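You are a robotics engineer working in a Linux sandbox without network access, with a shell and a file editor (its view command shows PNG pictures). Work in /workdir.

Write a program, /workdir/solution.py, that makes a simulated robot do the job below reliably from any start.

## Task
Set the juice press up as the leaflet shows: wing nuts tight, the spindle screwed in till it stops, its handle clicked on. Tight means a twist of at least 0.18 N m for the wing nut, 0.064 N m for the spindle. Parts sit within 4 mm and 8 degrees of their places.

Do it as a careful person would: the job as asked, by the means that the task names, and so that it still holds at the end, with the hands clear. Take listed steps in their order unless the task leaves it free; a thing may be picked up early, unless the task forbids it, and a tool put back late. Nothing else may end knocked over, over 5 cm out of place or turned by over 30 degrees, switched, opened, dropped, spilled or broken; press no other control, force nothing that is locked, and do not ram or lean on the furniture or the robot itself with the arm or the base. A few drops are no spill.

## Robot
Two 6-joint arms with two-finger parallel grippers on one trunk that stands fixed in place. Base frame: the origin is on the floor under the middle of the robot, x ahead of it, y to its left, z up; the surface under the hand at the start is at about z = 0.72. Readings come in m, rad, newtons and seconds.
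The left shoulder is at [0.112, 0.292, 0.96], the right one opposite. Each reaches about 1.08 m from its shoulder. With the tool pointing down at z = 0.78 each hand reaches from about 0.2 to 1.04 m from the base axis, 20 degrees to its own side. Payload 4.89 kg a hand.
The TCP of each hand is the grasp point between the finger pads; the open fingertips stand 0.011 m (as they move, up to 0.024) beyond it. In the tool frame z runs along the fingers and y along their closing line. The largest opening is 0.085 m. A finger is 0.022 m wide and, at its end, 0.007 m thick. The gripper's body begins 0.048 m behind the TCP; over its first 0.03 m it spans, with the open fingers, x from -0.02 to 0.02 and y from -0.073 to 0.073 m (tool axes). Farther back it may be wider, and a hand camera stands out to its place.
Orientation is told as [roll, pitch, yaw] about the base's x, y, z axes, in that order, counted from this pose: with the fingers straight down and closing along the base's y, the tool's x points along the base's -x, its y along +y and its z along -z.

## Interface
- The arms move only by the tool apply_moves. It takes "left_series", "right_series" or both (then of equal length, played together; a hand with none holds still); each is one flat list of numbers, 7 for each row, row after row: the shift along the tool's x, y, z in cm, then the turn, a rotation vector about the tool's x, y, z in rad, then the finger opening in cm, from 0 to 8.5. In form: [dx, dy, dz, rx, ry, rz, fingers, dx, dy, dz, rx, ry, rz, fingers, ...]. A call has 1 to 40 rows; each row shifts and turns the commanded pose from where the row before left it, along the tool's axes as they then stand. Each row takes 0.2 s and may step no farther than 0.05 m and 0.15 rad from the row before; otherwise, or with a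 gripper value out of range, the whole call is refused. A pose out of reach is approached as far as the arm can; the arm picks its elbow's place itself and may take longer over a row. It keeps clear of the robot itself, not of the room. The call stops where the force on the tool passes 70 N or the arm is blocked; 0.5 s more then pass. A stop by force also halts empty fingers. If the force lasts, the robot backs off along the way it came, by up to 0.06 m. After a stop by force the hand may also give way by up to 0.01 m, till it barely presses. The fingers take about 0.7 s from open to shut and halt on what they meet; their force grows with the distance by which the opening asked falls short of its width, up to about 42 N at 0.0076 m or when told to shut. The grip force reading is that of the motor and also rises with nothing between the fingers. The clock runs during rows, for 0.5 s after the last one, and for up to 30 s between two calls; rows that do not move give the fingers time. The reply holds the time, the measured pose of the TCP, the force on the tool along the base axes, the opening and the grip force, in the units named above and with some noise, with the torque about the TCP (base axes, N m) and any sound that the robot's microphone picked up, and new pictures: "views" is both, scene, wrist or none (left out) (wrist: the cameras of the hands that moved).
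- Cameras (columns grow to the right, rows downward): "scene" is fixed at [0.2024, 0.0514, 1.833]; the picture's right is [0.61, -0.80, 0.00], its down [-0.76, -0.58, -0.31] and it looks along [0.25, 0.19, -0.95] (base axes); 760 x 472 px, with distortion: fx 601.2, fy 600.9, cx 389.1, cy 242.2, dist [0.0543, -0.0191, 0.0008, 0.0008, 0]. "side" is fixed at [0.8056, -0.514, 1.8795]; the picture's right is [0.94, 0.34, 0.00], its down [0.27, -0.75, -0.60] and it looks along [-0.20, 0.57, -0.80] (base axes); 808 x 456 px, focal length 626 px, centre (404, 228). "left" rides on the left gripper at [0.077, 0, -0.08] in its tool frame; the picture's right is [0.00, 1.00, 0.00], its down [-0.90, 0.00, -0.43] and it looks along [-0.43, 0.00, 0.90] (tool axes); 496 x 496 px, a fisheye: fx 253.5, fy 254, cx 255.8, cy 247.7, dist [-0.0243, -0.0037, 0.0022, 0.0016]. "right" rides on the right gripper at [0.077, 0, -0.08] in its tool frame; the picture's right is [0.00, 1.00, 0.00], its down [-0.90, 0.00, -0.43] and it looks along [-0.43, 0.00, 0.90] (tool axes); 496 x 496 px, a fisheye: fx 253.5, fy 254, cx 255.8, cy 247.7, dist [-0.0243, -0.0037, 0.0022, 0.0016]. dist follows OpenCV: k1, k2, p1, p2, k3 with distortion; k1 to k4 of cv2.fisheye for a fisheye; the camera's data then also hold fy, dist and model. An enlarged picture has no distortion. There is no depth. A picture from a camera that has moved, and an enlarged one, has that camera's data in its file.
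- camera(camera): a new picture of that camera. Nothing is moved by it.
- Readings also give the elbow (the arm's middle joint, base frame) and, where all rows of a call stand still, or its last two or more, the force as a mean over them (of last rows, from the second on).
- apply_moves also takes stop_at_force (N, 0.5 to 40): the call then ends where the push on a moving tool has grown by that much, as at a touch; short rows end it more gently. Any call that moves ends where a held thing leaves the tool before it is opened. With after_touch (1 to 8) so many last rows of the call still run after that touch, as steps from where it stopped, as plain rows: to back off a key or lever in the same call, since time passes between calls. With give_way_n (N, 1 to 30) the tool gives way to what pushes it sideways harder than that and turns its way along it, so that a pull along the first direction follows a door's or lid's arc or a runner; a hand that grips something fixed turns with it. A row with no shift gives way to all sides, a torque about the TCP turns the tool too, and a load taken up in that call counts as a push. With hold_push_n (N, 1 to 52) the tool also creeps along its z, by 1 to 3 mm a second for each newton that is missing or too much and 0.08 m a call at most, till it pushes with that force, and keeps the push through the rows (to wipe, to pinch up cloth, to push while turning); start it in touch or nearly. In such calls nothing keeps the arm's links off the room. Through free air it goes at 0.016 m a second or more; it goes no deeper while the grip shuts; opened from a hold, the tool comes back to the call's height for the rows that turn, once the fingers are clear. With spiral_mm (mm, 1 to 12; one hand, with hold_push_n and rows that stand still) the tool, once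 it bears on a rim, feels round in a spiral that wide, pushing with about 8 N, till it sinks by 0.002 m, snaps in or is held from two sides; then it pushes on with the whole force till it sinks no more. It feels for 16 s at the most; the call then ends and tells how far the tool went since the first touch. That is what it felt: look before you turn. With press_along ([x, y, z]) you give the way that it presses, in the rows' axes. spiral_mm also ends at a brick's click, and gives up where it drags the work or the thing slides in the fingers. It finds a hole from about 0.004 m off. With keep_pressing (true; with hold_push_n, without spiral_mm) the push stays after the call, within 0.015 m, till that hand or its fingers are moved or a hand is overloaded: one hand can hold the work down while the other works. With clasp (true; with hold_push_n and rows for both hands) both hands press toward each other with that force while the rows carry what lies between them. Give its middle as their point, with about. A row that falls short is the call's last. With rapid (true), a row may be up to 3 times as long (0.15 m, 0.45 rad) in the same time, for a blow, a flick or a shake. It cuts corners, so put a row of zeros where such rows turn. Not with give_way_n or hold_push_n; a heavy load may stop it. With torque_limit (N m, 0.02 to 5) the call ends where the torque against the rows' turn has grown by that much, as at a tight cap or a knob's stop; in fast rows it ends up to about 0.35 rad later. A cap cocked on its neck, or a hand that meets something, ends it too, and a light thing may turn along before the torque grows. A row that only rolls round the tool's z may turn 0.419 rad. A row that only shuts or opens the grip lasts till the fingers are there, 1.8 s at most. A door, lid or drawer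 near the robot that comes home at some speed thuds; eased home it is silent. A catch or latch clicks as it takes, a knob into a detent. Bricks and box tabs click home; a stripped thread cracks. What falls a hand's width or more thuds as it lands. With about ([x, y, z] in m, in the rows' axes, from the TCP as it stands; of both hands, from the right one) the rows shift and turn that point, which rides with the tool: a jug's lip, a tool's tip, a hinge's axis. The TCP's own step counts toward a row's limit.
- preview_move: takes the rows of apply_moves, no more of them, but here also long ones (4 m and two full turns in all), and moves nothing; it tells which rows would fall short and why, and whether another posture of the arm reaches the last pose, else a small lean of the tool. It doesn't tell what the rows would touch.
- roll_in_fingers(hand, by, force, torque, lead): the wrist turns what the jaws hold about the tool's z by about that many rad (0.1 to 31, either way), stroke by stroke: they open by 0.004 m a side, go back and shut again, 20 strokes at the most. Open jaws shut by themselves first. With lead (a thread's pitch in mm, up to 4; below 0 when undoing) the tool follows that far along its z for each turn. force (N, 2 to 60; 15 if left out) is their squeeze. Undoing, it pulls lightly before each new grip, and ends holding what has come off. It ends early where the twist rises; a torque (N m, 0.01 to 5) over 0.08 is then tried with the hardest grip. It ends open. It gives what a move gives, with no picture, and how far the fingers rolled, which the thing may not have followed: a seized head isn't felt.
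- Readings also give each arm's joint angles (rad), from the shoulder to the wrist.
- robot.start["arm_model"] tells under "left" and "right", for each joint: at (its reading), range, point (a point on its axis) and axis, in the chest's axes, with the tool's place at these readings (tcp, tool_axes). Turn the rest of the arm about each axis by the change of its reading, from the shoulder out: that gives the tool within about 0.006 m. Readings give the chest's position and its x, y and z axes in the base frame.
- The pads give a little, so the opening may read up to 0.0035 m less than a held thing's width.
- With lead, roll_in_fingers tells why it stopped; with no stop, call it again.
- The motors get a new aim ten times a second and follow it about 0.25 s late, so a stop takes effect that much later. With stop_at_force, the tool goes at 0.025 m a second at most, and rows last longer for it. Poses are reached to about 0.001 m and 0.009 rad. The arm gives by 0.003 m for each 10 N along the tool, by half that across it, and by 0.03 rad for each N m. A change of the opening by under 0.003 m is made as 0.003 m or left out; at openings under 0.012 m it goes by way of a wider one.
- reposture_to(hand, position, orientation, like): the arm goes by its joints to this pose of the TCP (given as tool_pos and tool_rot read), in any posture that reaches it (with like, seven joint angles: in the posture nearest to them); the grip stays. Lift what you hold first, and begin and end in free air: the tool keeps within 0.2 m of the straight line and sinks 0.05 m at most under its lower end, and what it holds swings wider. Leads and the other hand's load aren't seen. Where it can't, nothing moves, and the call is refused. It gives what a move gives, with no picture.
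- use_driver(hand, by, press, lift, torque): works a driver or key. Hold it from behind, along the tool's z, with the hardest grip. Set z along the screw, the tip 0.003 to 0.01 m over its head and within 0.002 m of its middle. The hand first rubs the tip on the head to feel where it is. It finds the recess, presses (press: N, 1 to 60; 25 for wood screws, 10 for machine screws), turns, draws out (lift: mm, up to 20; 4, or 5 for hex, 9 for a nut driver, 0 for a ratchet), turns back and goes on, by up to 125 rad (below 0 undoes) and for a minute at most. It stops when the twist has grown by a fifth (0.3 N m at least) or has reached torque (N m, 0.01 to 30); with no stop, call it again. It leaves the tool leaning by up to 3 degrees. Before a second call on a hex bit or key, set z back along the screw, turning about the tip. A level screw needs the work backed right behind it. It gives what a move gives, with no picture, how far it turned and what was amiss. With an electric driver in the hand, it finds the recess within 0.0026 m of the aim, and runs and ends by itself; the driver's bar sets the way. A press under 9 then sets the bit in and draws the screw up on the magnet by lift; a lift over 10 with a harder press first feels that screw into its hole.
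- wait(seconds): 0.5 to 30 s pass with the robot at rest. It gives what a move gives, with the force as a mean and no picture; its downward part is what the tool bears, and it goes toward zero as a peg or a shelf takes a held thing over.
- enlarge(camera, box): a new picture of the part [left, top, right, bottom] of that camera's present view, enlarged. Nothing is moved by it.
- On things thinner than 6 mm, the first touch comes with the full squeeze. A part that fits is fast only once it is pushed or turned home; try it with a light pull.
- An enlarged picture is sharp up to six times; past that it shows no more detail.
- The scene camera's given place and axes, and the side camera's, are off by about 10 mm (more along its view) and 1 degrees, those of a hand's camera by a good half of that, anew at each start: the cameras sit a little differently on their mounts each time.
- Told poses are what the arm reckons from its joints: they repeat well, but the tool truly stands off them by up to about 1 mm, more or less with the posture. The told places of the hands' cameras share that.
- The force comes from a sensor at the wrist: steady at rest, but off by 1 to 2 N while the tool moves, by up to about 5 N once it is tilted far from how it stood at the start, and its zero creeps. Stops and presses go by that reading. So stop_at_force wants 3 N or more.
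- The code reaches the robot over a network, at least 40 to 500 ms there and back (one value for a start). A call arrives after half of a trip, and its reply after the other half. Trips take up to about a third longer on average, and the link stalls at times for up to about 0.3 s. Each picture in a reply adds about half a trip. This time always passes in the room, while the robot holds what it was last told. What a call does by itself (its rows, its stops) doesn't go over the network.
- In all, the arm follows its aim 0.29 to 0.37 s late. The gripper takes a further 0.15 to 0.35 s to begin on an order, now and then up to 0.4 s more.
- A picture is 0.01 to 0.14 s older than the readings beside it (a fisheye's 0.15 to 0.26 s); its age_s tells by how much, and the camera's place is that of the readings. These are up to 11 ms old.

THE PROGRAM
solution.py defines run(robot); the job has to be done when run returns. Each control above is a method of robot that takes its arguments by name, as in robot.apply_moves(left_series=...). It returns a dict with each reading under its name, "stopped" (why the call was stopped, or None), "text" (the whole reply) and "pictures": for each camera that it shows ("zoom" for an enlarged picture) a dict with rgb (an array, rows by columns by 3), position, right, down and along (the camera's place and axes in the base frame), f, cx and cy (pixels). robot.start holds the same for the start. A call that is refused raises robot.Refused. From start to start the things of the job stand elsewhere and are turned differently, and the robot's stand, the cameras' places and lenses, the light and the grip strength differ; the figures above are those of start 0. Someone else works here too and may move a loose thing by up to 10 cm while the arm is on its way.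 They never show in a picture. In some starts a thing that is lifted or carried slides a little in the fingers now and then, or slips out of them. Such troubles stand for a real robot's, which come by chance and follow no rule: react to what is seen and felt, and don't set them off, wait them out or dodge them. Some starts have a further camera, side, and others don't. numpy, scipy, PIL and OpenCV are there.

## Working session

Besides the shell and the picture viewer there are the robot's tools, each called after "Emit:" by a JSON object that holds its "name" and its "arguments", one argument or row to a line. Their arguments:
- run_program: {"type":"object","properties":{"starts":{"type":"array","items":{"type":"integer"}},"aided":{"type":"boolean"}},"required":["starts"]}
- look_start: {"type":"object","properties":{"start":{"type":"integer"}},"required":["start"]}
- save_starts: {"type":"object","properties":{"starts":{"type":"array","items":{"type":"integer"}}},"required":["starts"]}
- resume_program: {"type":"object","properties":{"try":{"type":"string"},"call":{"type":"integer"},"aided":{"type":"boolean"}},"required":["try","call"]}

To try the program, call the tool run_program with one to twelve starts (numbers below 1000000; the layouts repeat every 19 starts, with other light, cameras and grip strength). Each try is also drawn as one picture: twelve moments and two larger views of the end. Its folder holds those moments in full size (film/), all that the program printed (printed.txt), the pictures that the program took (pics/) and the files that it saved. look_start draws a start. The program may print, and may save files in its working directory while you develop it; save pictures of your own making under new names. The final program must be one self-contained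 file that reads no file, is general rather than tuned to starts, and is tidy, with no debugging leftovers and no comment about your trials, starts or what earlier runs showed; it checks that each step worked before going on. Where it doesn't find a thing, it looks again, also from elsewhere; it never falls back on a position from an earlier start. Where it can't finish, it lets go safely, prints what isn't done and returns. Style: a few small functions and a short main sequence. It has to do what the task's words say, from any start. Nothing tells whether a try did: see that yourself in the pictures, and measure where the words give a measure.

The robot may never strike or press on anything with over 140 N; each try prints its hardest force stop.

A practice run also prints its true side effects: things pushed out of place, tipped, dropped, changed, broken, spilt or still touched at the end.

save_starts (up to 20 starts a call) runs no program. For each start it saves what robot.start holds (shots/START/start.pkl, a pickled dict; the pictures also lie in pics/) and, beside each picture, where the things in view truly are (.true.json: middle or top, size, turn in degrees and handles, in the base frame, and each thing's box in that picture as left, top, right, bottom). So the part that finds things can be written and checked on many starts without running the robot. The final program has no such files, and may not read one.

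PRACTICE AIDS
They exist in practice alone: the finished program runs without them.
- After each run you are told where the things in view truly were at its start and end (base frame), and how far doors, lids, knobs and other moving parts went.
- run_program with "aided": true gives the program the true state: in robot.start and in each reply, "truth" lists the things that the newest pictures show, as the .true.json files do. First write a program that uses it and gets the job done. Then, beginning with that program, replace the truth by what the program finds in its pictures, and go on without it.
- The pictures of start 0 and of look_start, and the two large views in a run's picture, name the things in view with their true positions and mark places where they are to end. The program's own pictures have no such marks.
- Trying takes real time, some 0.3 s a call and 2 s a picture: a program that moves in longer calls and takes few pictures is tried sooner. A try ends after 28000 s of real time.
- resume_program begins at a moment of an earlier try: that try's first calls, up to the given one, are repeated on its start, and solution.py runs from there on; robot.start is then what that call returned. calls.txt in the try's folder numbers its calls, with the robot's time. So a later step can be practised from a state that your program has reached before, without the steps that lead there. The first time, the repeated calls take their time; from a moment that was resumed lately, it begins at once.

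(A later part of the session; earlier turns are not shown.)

```bash
cd /workdir; cat src/00_head.py src/10_geom.py src/20_models.py src/30_view.py
```

```text
"""Sets the juice press up as its leaflet shows.

Every part is a small model of convex solids. The hand cameras are calibrated on the
press frame; parts are found by colour and placed by fitting their edges; grips are chosen
by checking the hand and arm against all that is known to stand around.
"""
import collections
import contextlib
import functools
import itertools

import cv2
import numpy as np
from scipy.spatial import ConvexHull
from scipy.spatial.transform import Rotation

MM = 0.001
FAR = 15 * MM
X, Y, Z = np.eye(3)


class Trouble(Exception):
    """A step did not work out."""


# ---------------------------------------------------------------- poses and solids

def pose(at=(0, 0, 0), turn=(0, 0, 0)):
    """4x4 pose from a place and a rotation vector."""
    T = np.eye(4)
    T[:3, :3] = cv2.Rodrigues(np.array(turn, float))[0]
    T[:3, 3] = at
    return T


def spin(axis, degrees):
    return pose(turn=axis * np.radians(degrees))


def inv(T):
    return np.linalg.inv(T)


def put(T, points):
    return points @ T[:3, :3].T + T[:3, 3]


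def unit(v):
    return v / (np.linalg.norm(v, axis=-1, keepdims=True) + 1e-12)


def turn_of(T):
    return Rotation.from_matrix(T[:3, :3]).as_rotvec()


def apart(A, B):
    """Distance and angle between two poses."""
    return np.linalg.norm(A[:3, 3] - B[:3, 3]), np.linalg.norm(turn_of(inv(A) @ B))


def lean(T):
    """Angle of a pose's z from the vertical, in degrees."""
    return np.degrees(np.arccos(np.clip(T[2, 2], -1, 1)))


def level(T):
    """The pose stood upright, by the least turn."""
    return pose(T[:3, 3], unit(np.cross(T[:3, 2], Z)) * np.radians(lean(T))) @ pose(turn=turn_of(T))


def lathe(*rings, at=(0, 0, 0), axis=Z):
    """Corners of a turned body from (radius, height) pairs, in mm."""
    n = 48 if max(r for r, _ in rings) > 18 else 24
    a = np.arange(n) * 2 * np.pi / n
    rim = np.c_[np.cos(a), np.sin(a)] / np.cos(np.pi / n) ** 0.7
    points = np.vstack([np.c_[r * rim, np.full(n, z)] for r, z in rings])
    return np.roll(points, np.argmax(axis) + 1, axis=1) + at


def block(xs, ys, zs, T=np.eye(4)):
    """Corners of a box from its spans, in mm."""
    return put(T, np.array(list(itertools.product(xs, ys, zs)), float))


class Solid:
    """A convex body, perhaps with bores along z, as bounding planes and edge samples."""

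    def __init__(self, corners, colour=None, bores=(), drawn=True):
        self.corners, self.colour, self.drawn = corners * MM, colour, drawn
        self.half = np.ptp(self.corners, axis=0) / 2
        self.middle = self.corners.min(0) + self.half
        self.radius = np.linalg.norm(self.corners - self.middle, axis=1).max()
        self.planes, self.edges = self.outline(self.corners, drawn)
        self.bores, self.bore_corners = [], [bore * MM for bore in bores]
        for bore in self.bore_corners:
            planes, edges = self.outline(bore)
            self.bores.append(planes[abs(planes[:, 2]) < 0.9])
            edges = edges[edges[:, 12] > 0]
            edges[:, 6:12] = np.tile(Z, 2) * np.sign(edges[:, 8:9] + edges[:, 11:12])
            self.edges = np.vstack([self.edges, edges])

    @staticmethod
    def outline(corners, drawn=True):
        """Planes, and rows of (point, tangent, two face normals, is a crease, length)."""
        hull, rows = ConvexHull(corners), []
        for i, j in ((i, j) for i, js in enumerate(hull.neighbors) for j in js if j > i and drawn):
            m, n = hull.equations[[i, j], :3]
            if m @ n < 0.9999:
                a, b = corners[np.intersect1d(hull.simplices[i], hull.simplices[j])]
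                length = np.linalg.norm(b - a)
                count = int(np.clip(np.ceil(np.sqrt(length / MM) * 1.5 - 2), 1, 20))
                rows += [np.r_[a + (b - a) * (k + 0.5) / count, unit(b - a), m, n, m @ n < 0.85,
                               length / count] for k in range(count)]
        return np.unique(hull.equations.round(7), axis=0), np.reshape(rows, (-1, 14))

    def hides(self, points, eye):
        """Which points this body hides from the eye."""
        def span(planes):
            height = planes[:, :3] @ eye + planes[:, 3]
            slope = (points - eye) @ planes[:, :3].T
            t = -height / np.where(abs(slope) < 1e-12, 1e-12, slope)
            return (np.where(slope < 0, t, 0).max(1).clip(0),
                    np.where(slope >= 0, t, 1).min(1).clip(None, 1))
        enter, leave = span(self.planes)
        hidden = (leave - enter) * np.linalg.norm(points - eye, axis=1) > 0.6 * MM
        for bore in self.bores:
            first, last = span(bore)
            hidden &= (first > enter + 0.002) | (last < leave - 0.002)
        return hidden

    def distance(self, points):
        """Distance of points from the body; negative inside."""
        d = (points @ self.planes[:, :3].T + self.planes[:, 3]).max(1)
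        for bore in self.bores:
            d = np.maximum(d, -(points @ bore[:, :3].T + bore[:, 3]).max(1))
        return d


class Model:
    """A rigid thing made of solids.

    colour is the one to search it by (None: by its edges), fold its symmetry about its z (0 if round),
    and rests are the turns in which it may lie.
    """

    def __init__(self, name, *solids, colour=None, fold=0, rests=()):
        self.name, self.solids, self.colour, self.fold = name, solids, colour, fold
        self.rests = [np.eye(4), *rests]
        self.edges = np.vstack([s.edges for s in solids])
        self.owner = np.concatenate([np.full(len(s.edges), i) for i, s in enumerate(solids)])
        self.corners = np.vstack([s.corners for s in solids])
        self.middle = Z * (self.corners[:, 2].min() + self.corners[:, 2].max()) / 2
        self.radius = np.linalg.norm(self.corners - self.middle, axis=1).max()
        skin = np.vstack([self.corners, self.edges[:, :3]])
        self.skin = skin[np.unique(np.round(skin / (4 * MM)), axis=0, return_index=True)[1]]

    def hides(self, T, points, eye):
        back = inv(T)
        points, eye = put(back, points), put(back, eye)
        way, hidden = unit(points - eye), np.zeros(len(points), bool)
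        for s in self.solids:
            off = s.middle - eye
            near = ~hidden & (off @ off - (way @ off) ** 2 < s.radius ** 2)
            if near.any():
                hidden[near] = s.hides(points[near], eye)
        return hidden

    def distance(self, T, points):
        points = put(inv(T), points)
        return np.min([s.distance(points) for s in self.solids], axis=0)

    def gaps(self, T, points):
        """For each solid, its distance from the nearest of the points, up to FAR."""
        points = put(inv(T), points)
        near = [points[(abs(points - s.middle) < s.half + FAR).all(1)] for s in self.solids]
        return [min(s.distance(p).min(), FAR) if len(p) else FAR for s, p in zip(self.solids, near)]

    def seen_edges(self, T, eye, others=()):
        """Indices of the edge samples that show from the eye, and which of them are outline."""
        sight = put(inv(T), eye) - self.edges[:, :3]
        a, b = ((sight * self.edges[:, k:k + 3]).sum(1) > 0 for k in (6, 9))
        shown = np.flatnonzero((a != b) | (self.edges[:, 12] > 0) & a & b)
        for model, at in [(self, T), *others]:
            shown = shown[~model.hides(at, put(T, self.edges[shown, :3]), eye)]
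        return shown, (a != b)[shown]


def gaps(model, T, things):
    """Distances, up to FAR, between a model and each solid of the things."""
    skin, middle, found = put(T, model.skin), put(T, model.middle), [FAR]
    for other, at in things:
        if np.linalg.norm(put(at, other.middle) - middle) < other.radius + model.radius + FAR:
            found += [*other.gaps(at, skin), min(model.gaps(T, put(at, other.skin)))]
    return np.array(found)


# ---------------------------------------------------------------- the kit and the bench (mm, z up)

def hole(radius, low, high, x=0, y=0):
    return lathe((radius, low), (radius, high), at=(x, y, 0))


def wing(side):
    outline = [(6.8, 3.5), (13.8, 5.2), (18.8, 14.1), (16.9, 20.9), (11.2, 20.9), (6.8, 12)]
    return Solid(np.array([(side * x, y, z) for x, z in outline for y in (-1.7, 1.7)]), 'brass')


def easel(ys):
    return Solid(np.array([(x, y, z) for x, z in [(156, 0), (307, 270), (380, 270), (380, 0)] for y in ys]))


ON_SIDE = spin(X, 90)
POST_Y, POST_TOP, STUD_TOP, BASE_TOP, PEDESTAL_TOP, RING_X, TABLE_EDGE = 78.1, 196, 230, 12, 62, -91.4, -430
FRAME = Model(
    'press frame',
    Solid(block((-119, 65), (-99, 99), (0, BASE_TOP)), 'green'),
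    Solid(lathe((47.3, 12), (47.3, 56.5)), 'green'),
    Solid(lathe((63, 56.5), (63, PEDESTAL_TOP)), 'green'),
    Solid(lathe((26, 12), (26, 16), at=(RING_X, 0, 0)), 'green', [hole(22.2, 12, 16, RING_X)]),
    *[Solid(lathe((4.6, 12), (4.6, 14), at=(x, y, 0))) for x in (-106.5, 52.2) for y in (-85.2, 85.2)],
    *[Solid(lathe((2, 62), (2, 70.8), at=(-59.3, y, 0))) for y in (-8.5, 8.5)],
    *[Solid(block((55.1, 62.1), (-6, 6), (62, 70.6), spin(Z, a)), 'green') for a in (45, 135, 225, 315)],
    *[Solid(lathe(*rings, at=(0, y, 0)), colour) for y in (-POST_Y, POST_Y) for colour, *rings in (
        ('green', (13.1, 12), (13.1, 27.3)), (None, (7.9, 27.3), (7.9, POST_TOP)),
        (None, (3.85, POST_TOP), (3.85, STUD_TOP - 1.3), (3.2, STUD_TOP - 0.3)))],
    colour='green', fold=1)
# The frame is bolted down, so the bench, its walls, the leaflets and the other kit are given from it.
BENCH = Model(
    'bench',
    Solid(block((TABLE_EDGE, 400), (-1200, 400), (-50, 0))),
    Solid(block((-1500, 500), (378, 600), (-700, 900))),
    Solid(block((378, 600), (-1500, 600), (-700, 900))),
    easel((-224, 204)), easel((-935, -505)),
    Solid(block((-158, 155), (-590, -371), (0, 13))),
    Solid(block((-153, 135), (-590, -381), (0, 70))),
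    Solid(block((-200, 155), (-1100, -600), (0, 260))))
SOCKET, SOCKET_DEPTH = np.array([-32.8, -64.8, 8]) * MM, 33 * MM
BOARD = Model(
    'parts board',
    Solid(block((-152.4, 152.4), (-99.8, 99.8), (0, 8)), 'wood'),
    Solid(block((-126.6, -118.8), (-29, 84), (8, 17)), 'wood'),
    *[Solid(block((97.3, 148), (y - 5, y + 5), (8, 18)), 'wood') for y in (-50, 50)],
    Solid(lathe((13, 8), (13, 40.5), at=(-32.8, -64.8, 0)), 'wood', [hole(7.6, 8, 40.5, -32.8, -64.8)]),
    colour='wood', fold=1)
BEAKER = Model(
    'beaker', Solid(lathe((19.5, 0), (22, 4), (22, 41), (20.8, 42)), 'orange', [hole(19, 3, 42)]),
    Solid(lathe((19.4, 0), (19.4, 3)), 'orange', drawn=False), colour='orange', rests=[ON_SIDE])
SPOUT = Model('spout', Solid(lathe((5.2, -81.5), (5.2, -54), at=(0, 0, 8.8), axis=X)))
PAN = Model(
    'pan',
    Solid(lathe((54.6, 0), (54.6, 21.5)), None, [hole(50.6, 3, 21.5)]),
    Solid(lathe((54.7, 21.5), (54.7, 23.9)), 'blue', [hole(50.6, 21.5, 23.9)]),
    Solid(lathe((50.6, 0), (50.6, 3)), drawn=False),
    Solid(lathe((7.7, 3), (7.7, 7.5), (6.4, 9))), *SPOUT.solids, colour='blue', fold=1)
DISC = Model('drain disc', Solid(lathe((30, 0), (30, 10.2)), 'black', [hole(10.2, 0, 10.2)]), colour='black')
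BASKET = Model(
    'basket',
    Solid(lathe((43.8, 0), (43.8, 73.5)), 'red', [hole(41, 0, 73.5)], drawn=False),
    Solid(lathe((43.9, 0), (43.9, 0.3))), Solid(lathe((40.9, 0), (40.9, 58.7)), 'red', drawn=False), colour='red')
PLATE = Model('pressing plate', Solid(lathe((40, 0), (40, 8)), 'wood'),
              Solid(lathe((12.1, 8), (12.1, 30.3), (11, 31.5)), 'wood'), colour='wood')
BEAM = Model(
    'cross beam',
    Solid(block((-92.2, 92.2), (-14, 14), (0, 16)), 'green', [hole(4.7, 0, 16, x) for x in (-POST_Y, POST_Y)]),
    Solid(lathe((13, 16), (13, 26.2)), 'brass', [hole(8, 16, 26.2)]), colour='green', fold=2, rests=[ON_SIDE])
WASHER = Model('washer', Solid(lathe((12.05, 0), (12.05, 3.2)), 'grey', [hole(4.5, 0, 3.2)]))
NUT = Model('wing nut', Solid(lathe((8.4, 0), (8.4, 12)), 'brass', [hole(4.6, 0, 12)]), wing(1), wing(-1),
            colour='brass', fold=2, rests=[ON_SIDE])
SPINDLE = Model(
    'spindle',
    Solid(lathe((3, 0), (5.9, 3), (5.9, 86))),
    Solid(lathe((14, 86), (14, 99.6)), 'black'),
    Solid(lathe((5, 99.6), (5, 112.5), (4, 113.5))), colour='black', rests=[spin(X, 84.4)])
HANDLE = Model(
    'handle',
    Solid(lathe((13, 0), (13, 16.2), (11.1, 18.4)), 'red'),
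    Solid(lathe((4.75, -42), (4.75, 42), at=(0, 0, 10), axis=X), 'red'),
    *[Solid(lathe((4.75, s * 40.2), (7.7, s * 43.2), (7.7, s * 49.2), (4.5, s * 52.2), at=(0, 0, 10), axis=X), 'red')
      for s in (-1, 1)], colour='red', fold=2)


def fingertip(gap):
    """How far the fingertips stand beyond the TCP at an opening (both in mm)."""
    return np.interp(gap, [0, 20, 40, 60, 72, 85], [23.7, 23.9, 22.3, 18.5, 15.2, 10.7])


@functools.cache
def jaws(gap):
    """The palm, the fingers and their links at an opening (mm), in the tool frame."""
    tip, y = fingertip(gap), gap / 2
    links = [(13, y, tip - 38), (13, y + 15, tip - 38), (14, y + 33, tip - 46), (20, y, tip - 56),
             (20, 64 + y / 4, -73 - y / 2), (20, 0, -95), (20, 45, -103)]
    finger = [block((-11, 11), (y, y + 7.5), (tip - 38, tip)), block((-9, 9), (y, y + 14), (tip - 38, tip - 7)),
              np.array([(side * a, b, c) for a, b, c in links for side in (-1, 1)])]
    return Model('jaws', *[Solid(f * [1, side, 1]) for f in finger for side in (-1, 1)], PALM)


def pad(inner, outer):
    outline = [(11, -26.75), (11, 5.9), (9.55, 9.25), (6.2, 10.7)]
    return Solid(np.array([(side * x, y, z) for x, z in outline for side in (-1, 1) for y in (inner, outer)]))


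OPEN_PADS = Model('pads', *[pad(side * y, side * (y + thick)) for side in (-1, 1) for y, thick in ((42.7, 1.5), (44.2, 5))])
MOUNT = pose((0.077, 0, -0.08)) @ spin(Y, -25.5) @ spin(Z, 90)
PALM = Solid(np.vstack([block((-20, 20), (-22, 22), (-103, -48)), block((-36, 36), (-22, 22), (-103, -62))]))
HAND_BODY = [Solid(lathe((39, -200), (39, -100))), Solid(block((35, 100), (-16, 16), (-128, -82))),
             Solid(block((-58, -30), (-20, 20), (-130, -84)))]


@functools.cache
def gripper(gap):
    """The whole hand with its camera."""
    return Model('hand', *jaws(gap).solids, *HAND_BODY)


# ---------------------------------------------------------------- pictures and fitting

# hue range (degrees), least saturation, most saturation, most brightness against the table's
COLOURS = {'red': (-22, 10, 0.48, 1, 9), 'orange': (9, 30, 0.68, 1, 9), 'brass': (30, 62, 0.70, 1, 9),
           'wood': (20, 46, 0.36, 0.70, 9), 'green': (95, 180, 0.22, 1, 9), 'blue': (200, 260, 0.28, 1, 9),
           'black': (-180, 360, 0, 0.45, 0.7), 'grey': (-180, 360, 0, 0.25, 9)}
READING_NOISE = 1.2 * MM, 0.006


def told_pose(picture):
    axes = np.array([picture['right'], picture['down'], picture['along']]).T
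    return pose(picture['position'], Rotation.from_matrix(axes).as_rotvec())


class Lens:
    """A hand's camera: its told mount and its error on it, both in the tool frame, and the table's colour in it."""

    def __init__(self, picture, tool):
        self.mount, self.error = inv(tool) @ told_pose(picture), np.eye(4)
        if np.all(np.less(apart(self.mount, MOUNT), READING_NOISE)):
            self.mount = MOUNT
        rgb = picture['rgb'].reshape(-1, 3).astype(np.float32) + 1
        grey = rgb[(rgb.min(1) > 50) & (rgb.min(1) > 0.7 * rgb.max(1))]
        self.table = np.median(grey, axis=0)


class View:
    """One picture, the tool pose it was taken at, and the jaws that cover some of it."""

    def __init__(self, picture, lens, gap):
        self.data, self.rgb, self.lens = picture, picture['rgb'], lens
        self.tool = told_pose(picture) @ inv(lens.mount)
        self.size, self.maps, self.cover = self.rgb.shape[1::-1], {}, [(jaws(round(gap)), self.tool)]

    @property
    def camera(self):
        return self.tool @ self.lens.error @ self.lens.mount

    @property
    def eye(self):
        return self.camera[:3, 3]

    def project(self, points):
        """Pixel positions of points in the base frame."""
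        d, (x, y, z) = self.data, put(inv(self.camera), points).T
        k, r = d.get('dist', np.zeros(5)), np.hypot(x, y) + 1e-12
        if d.get('model') == 'fisheye':
            t = np.arctan2(r, z)
            gain = t * np.polyval([k[3], k[2], k[1], k[0], 1], t * t) / r
        else:
            z = np.maximum(z, 0.01)
            gain = np.polyval([k[4], k[1], k[0], 1], np.minimum(r / z, 1) ** 2) / z
        return np.stack([x * gain * d['f'] + d['cx'], y * gain * d.get('fy', d['f']) + d['cy']], -1) - 0.5

    def shows(self, pixels, margin=2):
        return np.all((pixels > margin) & (pixels < np.subtract(self.size, margin + 1)), axis=-1)

    def colour(self, name):
        """Map from 0 to 1 of where the picture has this colour or, for None, an edge."""
        if name is None:
            rise = np.sum(np.square(np.gradient(self.tones(0), axis=(0, 1))), axis=(0, 3))
            return rise / (rise + 0.025 ** 2)
        if name not in self.maps:
            rgb = cv2.GaussianBlur(self.rgb.astype(np.float32), (0, 0), 0.8) / self.lens.table
            hue, sat, value = cv2.split(cv2.cvtColor(rgb, cv2.COLOR_RGB2HSV))
            low, high, pale, deep, bright = COLOURS[name]
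            hue = (hue - (low + high) / 2 + 180) % 360 - 180
            slack = np.minimum.reduce([((high - low) / 2 - abs(hue)) / 6, (bright - value) / 0.2,
                                       (sat - pale) / 0.1 + (pale == 0), (deep - sat) / 0.1 + (deep == 1)])
            self.maps[name] = np.clip(slack + 0.5, 0, 1)
        return self.maps[name]

    def tones(self, octave):
        """The picture with even noise in light and dark, blurred for a search step of 2**octave."""
        if octave not in self.maps:
            tones = np.sqrt(self.rgb.astype(np.float32) / self.lens.table + 0.02)
            tones = 1.8 * tones - 0.8 * tones.mean(2, keepdims=True)
            self.maps[octave] = cv2.GaussianBlur(tones, (0, 0), 0.7 * 2 ** octave)
        return self.maps[octave]


def sample(image, pixels):
    return cv2.remap(image, pixels.astype(np.float32), None, cv2.INTER_LINEAR,
                     borderMode=cv2.BORDER_REPLICATE)


class Trace:
    """A model's visible edge samples in one view, and the picture's edges across each of them."""

    def __init__(self, model, T, view, reach, others):
        index, outline = model.seen_edges(T, view.eye, [*others, *view.cover])
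        pixels = view.project(put(T, model.edges[index, :3]))
        keep = view.shows(pixels, 4)
        self.view, self.edges, self.pixels = view, model.edges[index[keep]], pixels[keep]
        if not keep.any():
            return
        points, outline, owner = put(T, self.edges[:, :3]), outline[keep], model.owner[index[keep]]
        along = view.project(points + self.edges[:, 3:6] @ T[:3, :3].T * MM) - self.pixels
        scale = view.data['f'] / np.linalg.norm(points - view.eye, axis=1).mean()
        self.weight = np.sqrt(np.linalg.norm(along, axis=1) * self.edges[:, 13] / MM).clip(0, 5)
        self.weight *= np.where(outline, 1, 0.6)
        along = unit(along)
        across = along[:, ::-1] * [1, -1]
        out = view.project(points + (self.edges[:, 6:9] + self.edges[:, 9:12]) @ T[:3, :3].T * MM)
        self.across = across * np.where(((out - self.pixels) * across).sum(1) < 0, -1, 1)[:, None]
        self.spread = max(reach * scale, 0.9)
        octave = int(np.clip(np.round(np.log2(self.spread / 4)), 0, 3))
        steps = np.arange(-14, 15) * 2.0 ** octave
        line = self.pixels[:, None] + self.across[:, None] * steps[:, None]
        left, mid, right = (sample(view.tones(octave), line + along[:, None] * s * 1.5 * 2 ** octave)
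                            for s in (-1, 0, 1))
        rise = np.linalg.norm(np.gradient(left + mid + right, axis=1), axis=2) / 3
        rise = np.maximum(rise - np.linalg.norm(right - left, axis=2) / 3, 0)
        before, here, after = rise[:, :-2], rise[:, 1:-1], rise[:, 2:]
        shift = np.clip((after - before) / (2 * (2 * here - before - after) + 1e-9), -0.5, 0.5)
        self.offsets = steps[1:-1] + shift * 2 ** octave
        self.strength = ((here >= before) & (here > after)) * here ** 2 / (here ** 2 + 0.03 ** 2)
        for i, solid in enumerate(model.solids):
            rows = (outline | (not solid.drawn)) & (owner == i)
            if solid.colour in COLOURS and rows.any():
                aside = self.across[rows, None] * 2.5 * 2 ** octave
                inner, outer = (sample(view.colour(solid.colour), line[rows, 1:-1] + s * aside) for s in (-1, 1))
                self.strength[rows] *= 0.25 + 0.75 * (inner if solid.drawn else abs(inner - outer))

    def shifts(self, T):
        return ((self.view.project(put(T, self.edges[:, :3])) - self.pixels) * self.across).sum(1)

    def match(self, T):
        """For each sample: how far the best edge lies from it, and how well that edge supports it."""
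        gaps = self.offsets - self.shifts(T)[:, None]
        support = self.strength * np.exp(-0.5 * (gaps / self.spread) ** 2)
        best = np.arange(len(gaps)), support.argmax(1)
        return gaps[best], support[best]


def nudge(model, T, step):
    """T shifted and turned, along the base axes, about the model's middle."""
    middle = put(T, model.middle)
    return pose(middle + step[:3], step[3:]) @ pose(-middle) @ T


def fit(model, T, views, freedom, reaches, others=(), mount=()):
    """Moves a model onto its edges in the views; returns the pose and a score from 0 to 1.

    freedom is how far the pose may be off (3 shifts, 3 turns) and reaches are the search widths,
    coarse to fine. If the mount is given a freedom too, the camera's error is solved for as well.
    """
    spread, error = np.r_[freedom, mount] + 1e-7, views[0].lens.error
    state, score = np.zeros(len(spread)), 0

    def placed(state):
        if len(mount):
            views[0].lens.error = pose(state[6:9], state[9:]) @ error
        return nudge(model, T, state[:6])

    for reach in reaches:
        traces = [Trace(model, placed(state), view, reach, others) for view in views]
        traces = [t for t in traces if len(t.edges)]
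        if sum(len(t.edges) for t in traces) < 12:
            return placed(state), 0
        slopes = np.array([np.concatenate([t.shifts(at) / t.spread for at in [placed(state + step)] for t in traces])
                           for step in np.eye(len(state)) * 1e-5]).T / 1e-5
        for _ in range(4):
            at = placed(state)
            gaps, support = np.hstack([np.divide(t.match(at), [[t.spread], [1]]) for t in traces])
            weight = np.concatenate([t.weight for t in traces])
            pull = slopes.T * support * weight / 4
            state = state + np.linalg.solve(pull @ slopes + np.diag(spread ** -2.0),
                                            pull @ gaps - state / spread ** 2)
        score = support @ weight / weight.sum()
    return placed(state), score
```

```bash
cd /workdir; cat src/40_find.py src/50_hand.py src/60_cell.py
```

```text
# ---------------------------------------------------------------- searching by colour

def outline_mask(size, pixels):
    mask = np.zeros(size[::-1], np.uint8)
    hull = cv2.convexHull(np.round(np.clip(pixels, -3000, 3000) * 8).astype(np.int32))
    return cv2.fillConvexPoly(mask, hull, 1, shift=3) > 0


def free_pixels(view, things, colour):
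    """1 where neither the hand nor a known thing of this colour shows in the view."""
    taken = np.zeros(view.size[::-1], np.uint8)
    solids = [(s, T) for model, T in things for s in model.solids if colour and s.colour == colour]
    for solid, T in solids + [(s, T) for model, T in view.cover for s in model.solids]:
        corners = put(T, solid.corners)
        if ((corners - view.eye) @ view.camera[:3, 2]).min() > 0.01:
            taken |= outline_mask(view.size, view.project(corners))
    return 1 - cv2.dilate(taken, np.ones((3, 3), np.uint8)).astype(np.float32)


class Grid:
    """A level square raster over the table."""

    def __init__(self, middle, half, step):
        line = np.arange(-int(half / step), int(half / step) + 1) * step
        self.xy = np.stack(np.meshgrid(middle[0] + line, middle[1] + line), -1)

    def spread(self, function, z):
        """A smooth function of points, over the raster at height z."""
        sparse = np.c_[cv2.resize(self.xy, (64, 64)).reshape(-1, 2), np.full(64 * 64, z)]
        return cv2.resize(function(sparse).reshape(64, 64, -1), self.xy.shape[:2])

    def gather(self, layers, z):
        """Weighted mean of (view, map, weight) layers, laid on the plane at height z."""
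        total, count = 0.035, 0.1
        for view, image, weight in layers:
            pixels = self.spread(view.project, z)
            weight = sample(weight, pixels) * view.shows(pixels)
            total, count = total + sample(image, pixels) * weight, count + weight
        return (total / count).astype(np.float32)


def template(model, T, step):
    """The model's colour or edges as seen from above: +1 in all on them, -0.7 in all round them; its height."""
    half = int((model.radius + 8 * MM) / step)
    size, middle = (2 * half + 1,) * 2, put(T, model.middle)[:2]
    own, height = np.zeros(size, np.uint8), np.zeros(size)
    for solid in sorted(model.solids, key=lambda s: put(T, s.corners)[:, 2].max()):
        mask = outline_mask(size, (put(T, solid.corners)[:, :2] - middle) / step + half)
        for bore in solid.bore_corners if abs(T[2, 2]) > 0.9 else ():
            mask &= ~outline_mask(size, (put(T, bore)[:, :2] - middle) / step + half)
        own[mask] = model.colour in (solid.colour, None)
        height[mask] = (put(T, solid.corners)[:, 2].max() * 2 + put(T, solid.middle)[2]) / 3
    height = np.median(height[own > 0])
    if model.colour is None:
        own = cv2.morphologyEx(own, cv2.MORPH_GRADIENT, cv2.getStructuringElement(cv2.MORPH_CROSS, (3, 3)))
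    ring = cv2.dilate(own, np.ones((2 * int(np.ceil(5 * MM / step)) + 1,) * 2, np.uint8)) - own
    return (own / own.sum() - 0.7 * ring / ring.sum()).astype(np.float32), height


def resting(model, rest, floor):
    """The pose in which the model lies in this turn with its middle over the origin."""
    x, y, _ = put(rest, model.middle)
    return pose((-x, -y, floor - put(rest, model.corners)[:, 2].min())) @ rest


def candidates(model, rest, views, middle, half, floors, known=(), room=None):
    """Poses in which the model's outline from above matches its colour in the views, best first.

    room, if given, tells for points how far they are from where nothing can lie.
    """
    step = np.clip(model.radius / 18, 1.4 * MM, 4 * MM)
    grid, poses = Grid(middle, half + model.radius, step), []
    layers = [(v, v.colour(model.colour), free_pixels(v, known, model.colour)) for v in views]
    best, which = np.full(grid.xy.shape[:2], -1.0), np.zeros(grid.xy.shape[:2], int)
    sweep = 360 if abs(rest[2, 2]) < 0.99 else 360 // model.fold if model.fold and model is not PAN else 1
    for floor in floors:
        T = resting(model, rest, floor)
        image = grid.gather(layers, template(model, T, step)[1])
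        for turn in range(0, sweep, 12):
            match = cv2.filter2D(image, -1, template(model, spin(Z, turn) @ T, step)[0]) - 0.5 * (floor - floors[0])
            which[match > best], best = len(poses), np.maximum(best, match)
            poses.append(spin(Z, turn) @ T)
    if room:
        best[grid.spread(room, floors[0] + 5 * MM) < 5 * MM] = -1
    least = max(0.6 * best.max(), 0.15)
    for _ in range(4):
        i = np.unravel_index(best.argmax(), best.shape)
        if best[i] >= least:
            yield pose((*grid.xy[i], 0)) @ poses[which[i]]
        best[np.linalg.norm(grid.xy - grid.xy[i], axis=2) < min(model.radius * 1.5, 0.06)] = -1


# ---------------------------------------------------------------- the arms and their hands

DOWN = spin(Y, 180)
ARM_REACH, ARM_GIRTH, ROLL_RANGE = 0.81, 0.056, 2.95
CAMERA, SIGHT = MOUNT[:3, 3], MOUNT[:3, 2]


def gaze(yaw, slant):
    """The turn of the tool in which its camera looks toward yaw, this far off the vertical."""
    return spin(Z, yaw) @ spin(Y, 25.5 - slant) @ DOWN


def raised(T, height):
    return pose(Z * height) @ T


class Arm:
    """The build of an arm, with its elbow up and its forearm on the outer side of the tool."""

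    def __init__(self, name):
        self.name, self.side = name, 1 if name == 'left' else -1
        self.base = np.array([0.06, 0.42 * self.side, 0.96])

    def posture(self, T):
        """For a tool pose: the wrist's three joints, out to the forearm's end, and the wrist's roll."""
        wrist, (a, b, c) = T[:3, 3] - 0.242 * T[:3, 2], T[:3, 2]
        x, y, _ = wrist - self.base
        heading = np.arctan2(y, x) + self.side * np.arcsin(min(0.134 / np.hypot(x, y), 1))
        u, v = -np.sin(heading), np.cos(heading)
        out = unit(np.array([-c * v, c * u, a * v - b * u]))
        joints = wrist + np.array([0 * out, -0.1 * out, -0.1 * out + 0.127 * self.side * np.array([u, v, 0])])
        return joints, np.arctan2(out @ T[:3, 1], -out @ T[:3, 0])

    def roll(self, T):
        return self.posture(T)[1]

    def rolled(self, T, roll):
        return T @ pose(turn=Z * (roll - self.roll(T)))

    def forearm(self, T):
        """Points in the wrist's joints and along the forearm."""
        wrist, bend, end = self.posture(T)[0]
        way, length = unit(end - self.base), np.linalg.norm(end - self.base)
        along = min((0.425 ** 2 + length ** 2 - 0.392 ** 2) / (2 * length), 0.425)
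        elbow = self.base + along * way + np.sqrt(0.425 ** 2 - along ** 2) * unit(Z - way[2] * way)
        corner = 1.1 * bend - 0.1 * wrist
        return np.vstack([np.linspace(wrist - 0.02 * T[:3, 2], corner, 4),
                          np.linspace(corner, 1.16 * end - 0.16 * bend, 5), np.linspace(end, elbow, 12)])

    def overreach(self, T):
        return np.linalg.norm(self.posture(T)[0][2] - self.base) - ARM_REACH

    def reachable(self, T):
        (wrist, bend, end), roll = self.posture(T)
        return (0.22 < np.linalg.norm(end - self.base) < ARM_REACH and abs(roll) < ROLL_RANGE
                and min(wrist[0], T[0, 3]) > 0.26 and abs(unit(end - bend) @ T[:3, 2]) < 0.85)

    def within_reach(self, T):
        """The pose, drawn level toward the shoulder as far as the arm needs."""
        for _ in range(6):
            T = pose(unit((self.base - T[:3, 3]) * [1, 1, 0]) * max(self.overreach(T) + 0.02, 0)) @ T
        return T

    def leg(self, A, B, step=0.045):
        """Poses, a row apart, on the straight way from A to B that keeps the wrist's roll in range."""
        swing = np.cross(A[:3, 2], B[:3, 2])
        swing = unit(swing) * np.arctan2(np.linalg.norm(swing), A[:3, 2] @ B[:3, 2])
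        first, last = self.roll(A), self.roll(B)
        count = max(int(np.ceil(max(apart(A, B)[0] / step, apart(A, B)[1] / 0.14))), 1)
        while True:
            path = [self.rolled(pose(A[:3, 3] + s * (B[:3, 3] - A[:3, 3]), swing * s) @ pose(turn=turn_of(A)),
                                first + s * (last - first)) for s in np.linspace(0, 1, count + 1)]
            if max(apart(*pair)[1] for pair in itertools.pairwise(path)) < 0.145:
                return path[1:]
            count += 1 + count // 8


class Hand(Arm):
    """One hand: T is where it is, aim where it was sent, gap and opening are the same for its fingers (mm)."""

    def __init__(self, robot, name):
        super().__init__(name)
        self.note(robot.start)
        self.robot, self.picture = robot, robot.start['pictures'][name]
        self.lens, self.opening = Lens(self.picture, self.T), 85

    def note(self, reply):
        self.reply, self.gap = reply, reply[f'{self.name}_finger_gap'] / MM
        self.twist = reply[f'{self.name}_ft_torque'][2]
        turn = Rotation.from_euler('xyz', reply[f'{self.name}_tool_rot']).as_rotvec()
        self.aim = self.T = pose(reply[f'{self.name}_tool_pos'], turn) @ DOWN
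        return reply.get('stopped')

    def play(self, path, **options):
        """Runs through poses a row apart; tells why it was stopped, if it was."""
        path = [self.aim, *path]
        for i in range(0, len(path) - 1, 40):
            steps = [inv(A) @ B for A, B in itertools.pairwise(path[i:i + 41])]
            rows = [float(v) for step in steps for v in (*step[:3, 3] * 100, *turn_of(step), self.opening / 10)]
            stopped = self.note(self.robot.apply_moves(**{f'{self.name}_series': rows}, **options))
            if stopped or 'spiral_mm' in options:
                return stopped
            self.aim = path[i:i + 41][-1]
            if 'hold_push_n' in options:
                self.aim = raised(self.aim, (self.T - self.aim)[2, 3])

    def move(self, *poses, step=0.045, rest=3, **options):
        """Goes straight from pose to pose, and rests for some rows."""
        path = [self.aim]
        for T in poses:
            path += self.leg(path[-1], T, step)
        stopped = self.play(path[1:] + path[-1:] * rest, **options)
        if rest and not stopped:
            self.settle()
        return stopped

    def settle(self):
        """Takes where the free hand has come to rest as its aim, so that the next move makes up for the lag."""
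        self.aim = pose(self.T[:3, 3], turn_of(self.aim @ pose(turn=0.3 * turn_of(inv(self.aim) @ self.T))))

    def twirl(self, angle, step, **options):
        """Rolls the wrist by an angle, clockwise as the hand sees it."""
        angles = np.linspace(0, angle, int(abs(angle) / step) + 2)[1:]
        return self.play([self.aim @ pose(turn=Z * a) for a in (*angles, angle, angle)], **options)

    def fingers(self, opening):
        self.opening = float(np.clip(opening, 0, 85))
        self.play([self.aim] * 2)

    def look(self, point, radius):
        """A picture of what lies within a radius round a point."""
        eye = View(self.picture, self.lens, self.gap)
        eye.tool = self.T
        half = max(int(eye.data['f'] * np.arctan2(radius, np.linalg.norm(point - eye.eye))), 36)
        if half > 135:
            picture = self.robot.camera(camera=self.name)['pictures'][self.name]
        else:
            u, v = np.clip(eye.project(point), half, np.subtract(eye.size, half)).astype(int).tolist()
            picture = self.robot.enlarge(camera=self.name, box=[u - half, v - half, u + half, v + half])['pictures']['zoom']
        return View(picture, self.lens, self.gap)


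# ---------------------------------------------------------------- the workplace

TURNS = [spin(Z, a) @ spin(Y, tilt) @ spin(Z, yaw - a) @ DOWN for tilt in (0, 13, 26, 39, 52)
         for a in range(0, 360 if tilt else 1, 30) for yaw in range(0, 360, 30)]
SIDESTEPS = [np.eye(4), pose(0.03 * Z), *[pose(put(spin(Z, a), reach * X + 0.005 * Z))
                                          for reach in (0.02, 0.04, 0.07) for a in range(0, 360, 45)]]


def cheapest(offers, surcharge, limit=np.inf):
    """Of (cost, item) offers, the one under a limit that is cheapest once a slow surcharge is added."""
    choice = None
    for cost, item in sorted(offers, key=lambda offer: offer[0]):
        if cost >= limit:
            break
        extra, result = surcharge(item, limit - cost)
        if cost + extra < limit:
            limit, choice = cost + extra, result
    return limit, choice


class Part:
    """A thing and its pose, if known; its pose in the tool frame while it is held; the grips tried on it."""

    def __init__(self, model):
        self.model, self.T, self.hold, self.tried, self.seated = model, None, None, [], False

    @property
    def middle(self):
        return put(self.T, self.model.middle)


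class Cell:
    """All that is known to stand on the bench, and the ways of the working hand among it."""

    def __init__(self, robot):
        self.left, self.right = Hand(robot, 'left'), Hand(robot, 'right')
        self.hand, self.held = self.left, None
        self.parts = [Part(model) for model in (
            FRAME, BOARD, BEAM, PAN, BASKET, PLATE, BEAKER, DISC, SPINDLE, HANDLE, NUT, NUT, WASHER, WASHER)]
        self.frame, self.board = self.parts[:2]

    @property
    def table(self):
        return self.frame.T[2, 3]

    def loose(self, *without):
        """The parts that are still to be fitted."""
        return [part for part in self.parts[2:] if not part.seated and part not in without]

    def things(self, *without):
        """Models and poses of all that stands about."""
        things = [(p.model, p.T) for p in self.parts if p.T is not None and p not in (self.held, *without)]
        return things if self.frame.T is None else [(BENCH, self.frame.T), *things]

    def bench_room(self, points):
        """How far points over the table are from its front edge and from the fixed things on it."""
        points = put(inv(self.frame.T), points)
        return np.min([points[:, 0] - TABLE_EDGE * MM, *[s.distance(points) for s in BENCH.solids[1:]]], axis=0)

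    def room(self, T, opening, *without):
        """Gaps round the open hand at a tool pose; negative if the arm cannot go there."""
        if not self.hand.reachable(T):
            return np.array([-1.0])
        things, arm = self.things(*without), self.hand.forearm(T)
        if any(model.distance(at, arm).min() < ARM_GIRTH for model, at in things
               if at[2, 3] + 2 * model.radius > arm[:, 2].min() - ARM_GIRTH):
            return np.array([-1.0])
        return gaps(gripper(round(opening)), T, things)

    def clearance(self, T, gap, load):
        """The least gap round the hand, and round its load of (part, hold) pairs, at a tool pose."""
        parts = [part for part, _ in load]
        return min([self.room(T, gap, *parts).min(),
                    *[gaps(part.model, T @ hold, self.things(part)).min() for part, hold in load]])

    def clear(self, A, B, need, gap, load):
        return all(self.clearance(T, gap, load) >= need for T in self.hand.leg(A, B, 0.012 if need < FAR else 0.03))

    def way_out(self, T, gap, load):
        """A pose beside a tool pose, or that pose, from which the way up is clear; None if there is none."""
        need = np.clip(self.clearance(T, gap, load) - MM, -3 * MM, 1.5 * MM)
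        for aside in (shift @ T for shift in SIDESTEPS):
            top = self.hand.within_reach(raised(aside, max(self.table + 0.3 - aside[2, 3], 0.05)))
            if self.clear(T, aside, need, gap, load) and self.clear(aside, top, need, gap, load):
                return aside

    def route(self, B):
        """Waypoints to a tool pose: straight if that is clear, else up, across and down."""
        hand, floor = self.hand, self.table + 0.12
        A, shape = hand.aim, (hand.gap, [(self.held, self.held.hold)] if self.held else [])
        near = min(A[2, 3], B[2, 3]) > floor or np.linalg.norm((A - B)[:2, 3]) < 0.1
        if near and self.clear(A, B, max(min(self.clearance(T, *shape) for T in (A, B)) - MM, MM), *shape):
            return [B]
        ends = [self.way_out(T, *shape) for T in (A, B)]
        tops = max(A[2, 3], B[2, 3], floor + 0.02) + np.arange(0, 0.32, 0.03)
        for need, top in itertools.product((FAR, 4 * MM, MM), tops):
            over = [hand.within_reach(raised(T, top - T[2, 3])) for T in ends if T is not None]
            home = hand.rolled(pose((0.45, self.frame.T[1, 3] - 0.2 + 0.1 * hand.side, top)) @ DOWN, 0)
            for way in (over, [over[0], home, over[1]]) if len(over) == 2 else ():
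                if all(self.clear(*pair, need, *shape) for pair in itertools.pairwise([way[0], *way])):
                    return [ends[0], *way, ends[1], B]
        raise Trouble('there is no free way for the arm')

    def travel(self, B):
        stopped = self.hand.move(*self.route(B))
        if not stopped and 3 * MM < apart(self.hand.T, B)[0] < 0.03:
            stopped = self.hand.move(B)
        if stopped or apart(self.hand.T, B)[0] > 5 * MM:
            raise Trouble(f'the arm did not arrive: {stopped}')

    def hidden(self, part, eye):
        """The share of a part that other things hide from an eye."""
        points = put(part.T, part.model.skin[part.model.skin @ part.T[2, :3] > part.model.middle @ part.T[2, :3] - 2 * MM])
        return np.mean(np.any([model.hides(T, points, eye) for model, T in self.things(part)], axis=0))

    def view(self, point, radius, distance, wish, part=None, earlier=()):
        """Pictures a point from a free pose, turned about as wished, with a new and open view of a part."""
        def surcharge(turn, limit):
            sight = put(turn, SIGHT)
            T = pose(point - put(turn, CAMERA + distance * SIGHT)) @ turn
            cost = sum(20 * max(0.45 - np.linalg.norm(sight - unit(point - view.eye)), 0) for view in earlier)
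            if part and cost < limit:
                cost += 8 * self.hidden(part, point - distance * sight)
            return cost if cost < limit and self.room(T, self.hand.gap).min() >= FAR else np.inf, T

        T = cheapest([(apart(turn, wish)[1] + 2 * np.linalg.norm(put(turn, SIGHT) - put(wish, SIGHT)), turn)
                      for turn in (wish, *TURNS) if put(turn, SIGHT)[2] < -0.6], surcharge)[1]
        if T is None:
            raise Trouble('there is no free place to look from')
        self.travel(T)
        return self.hand.look(point, radius)
```

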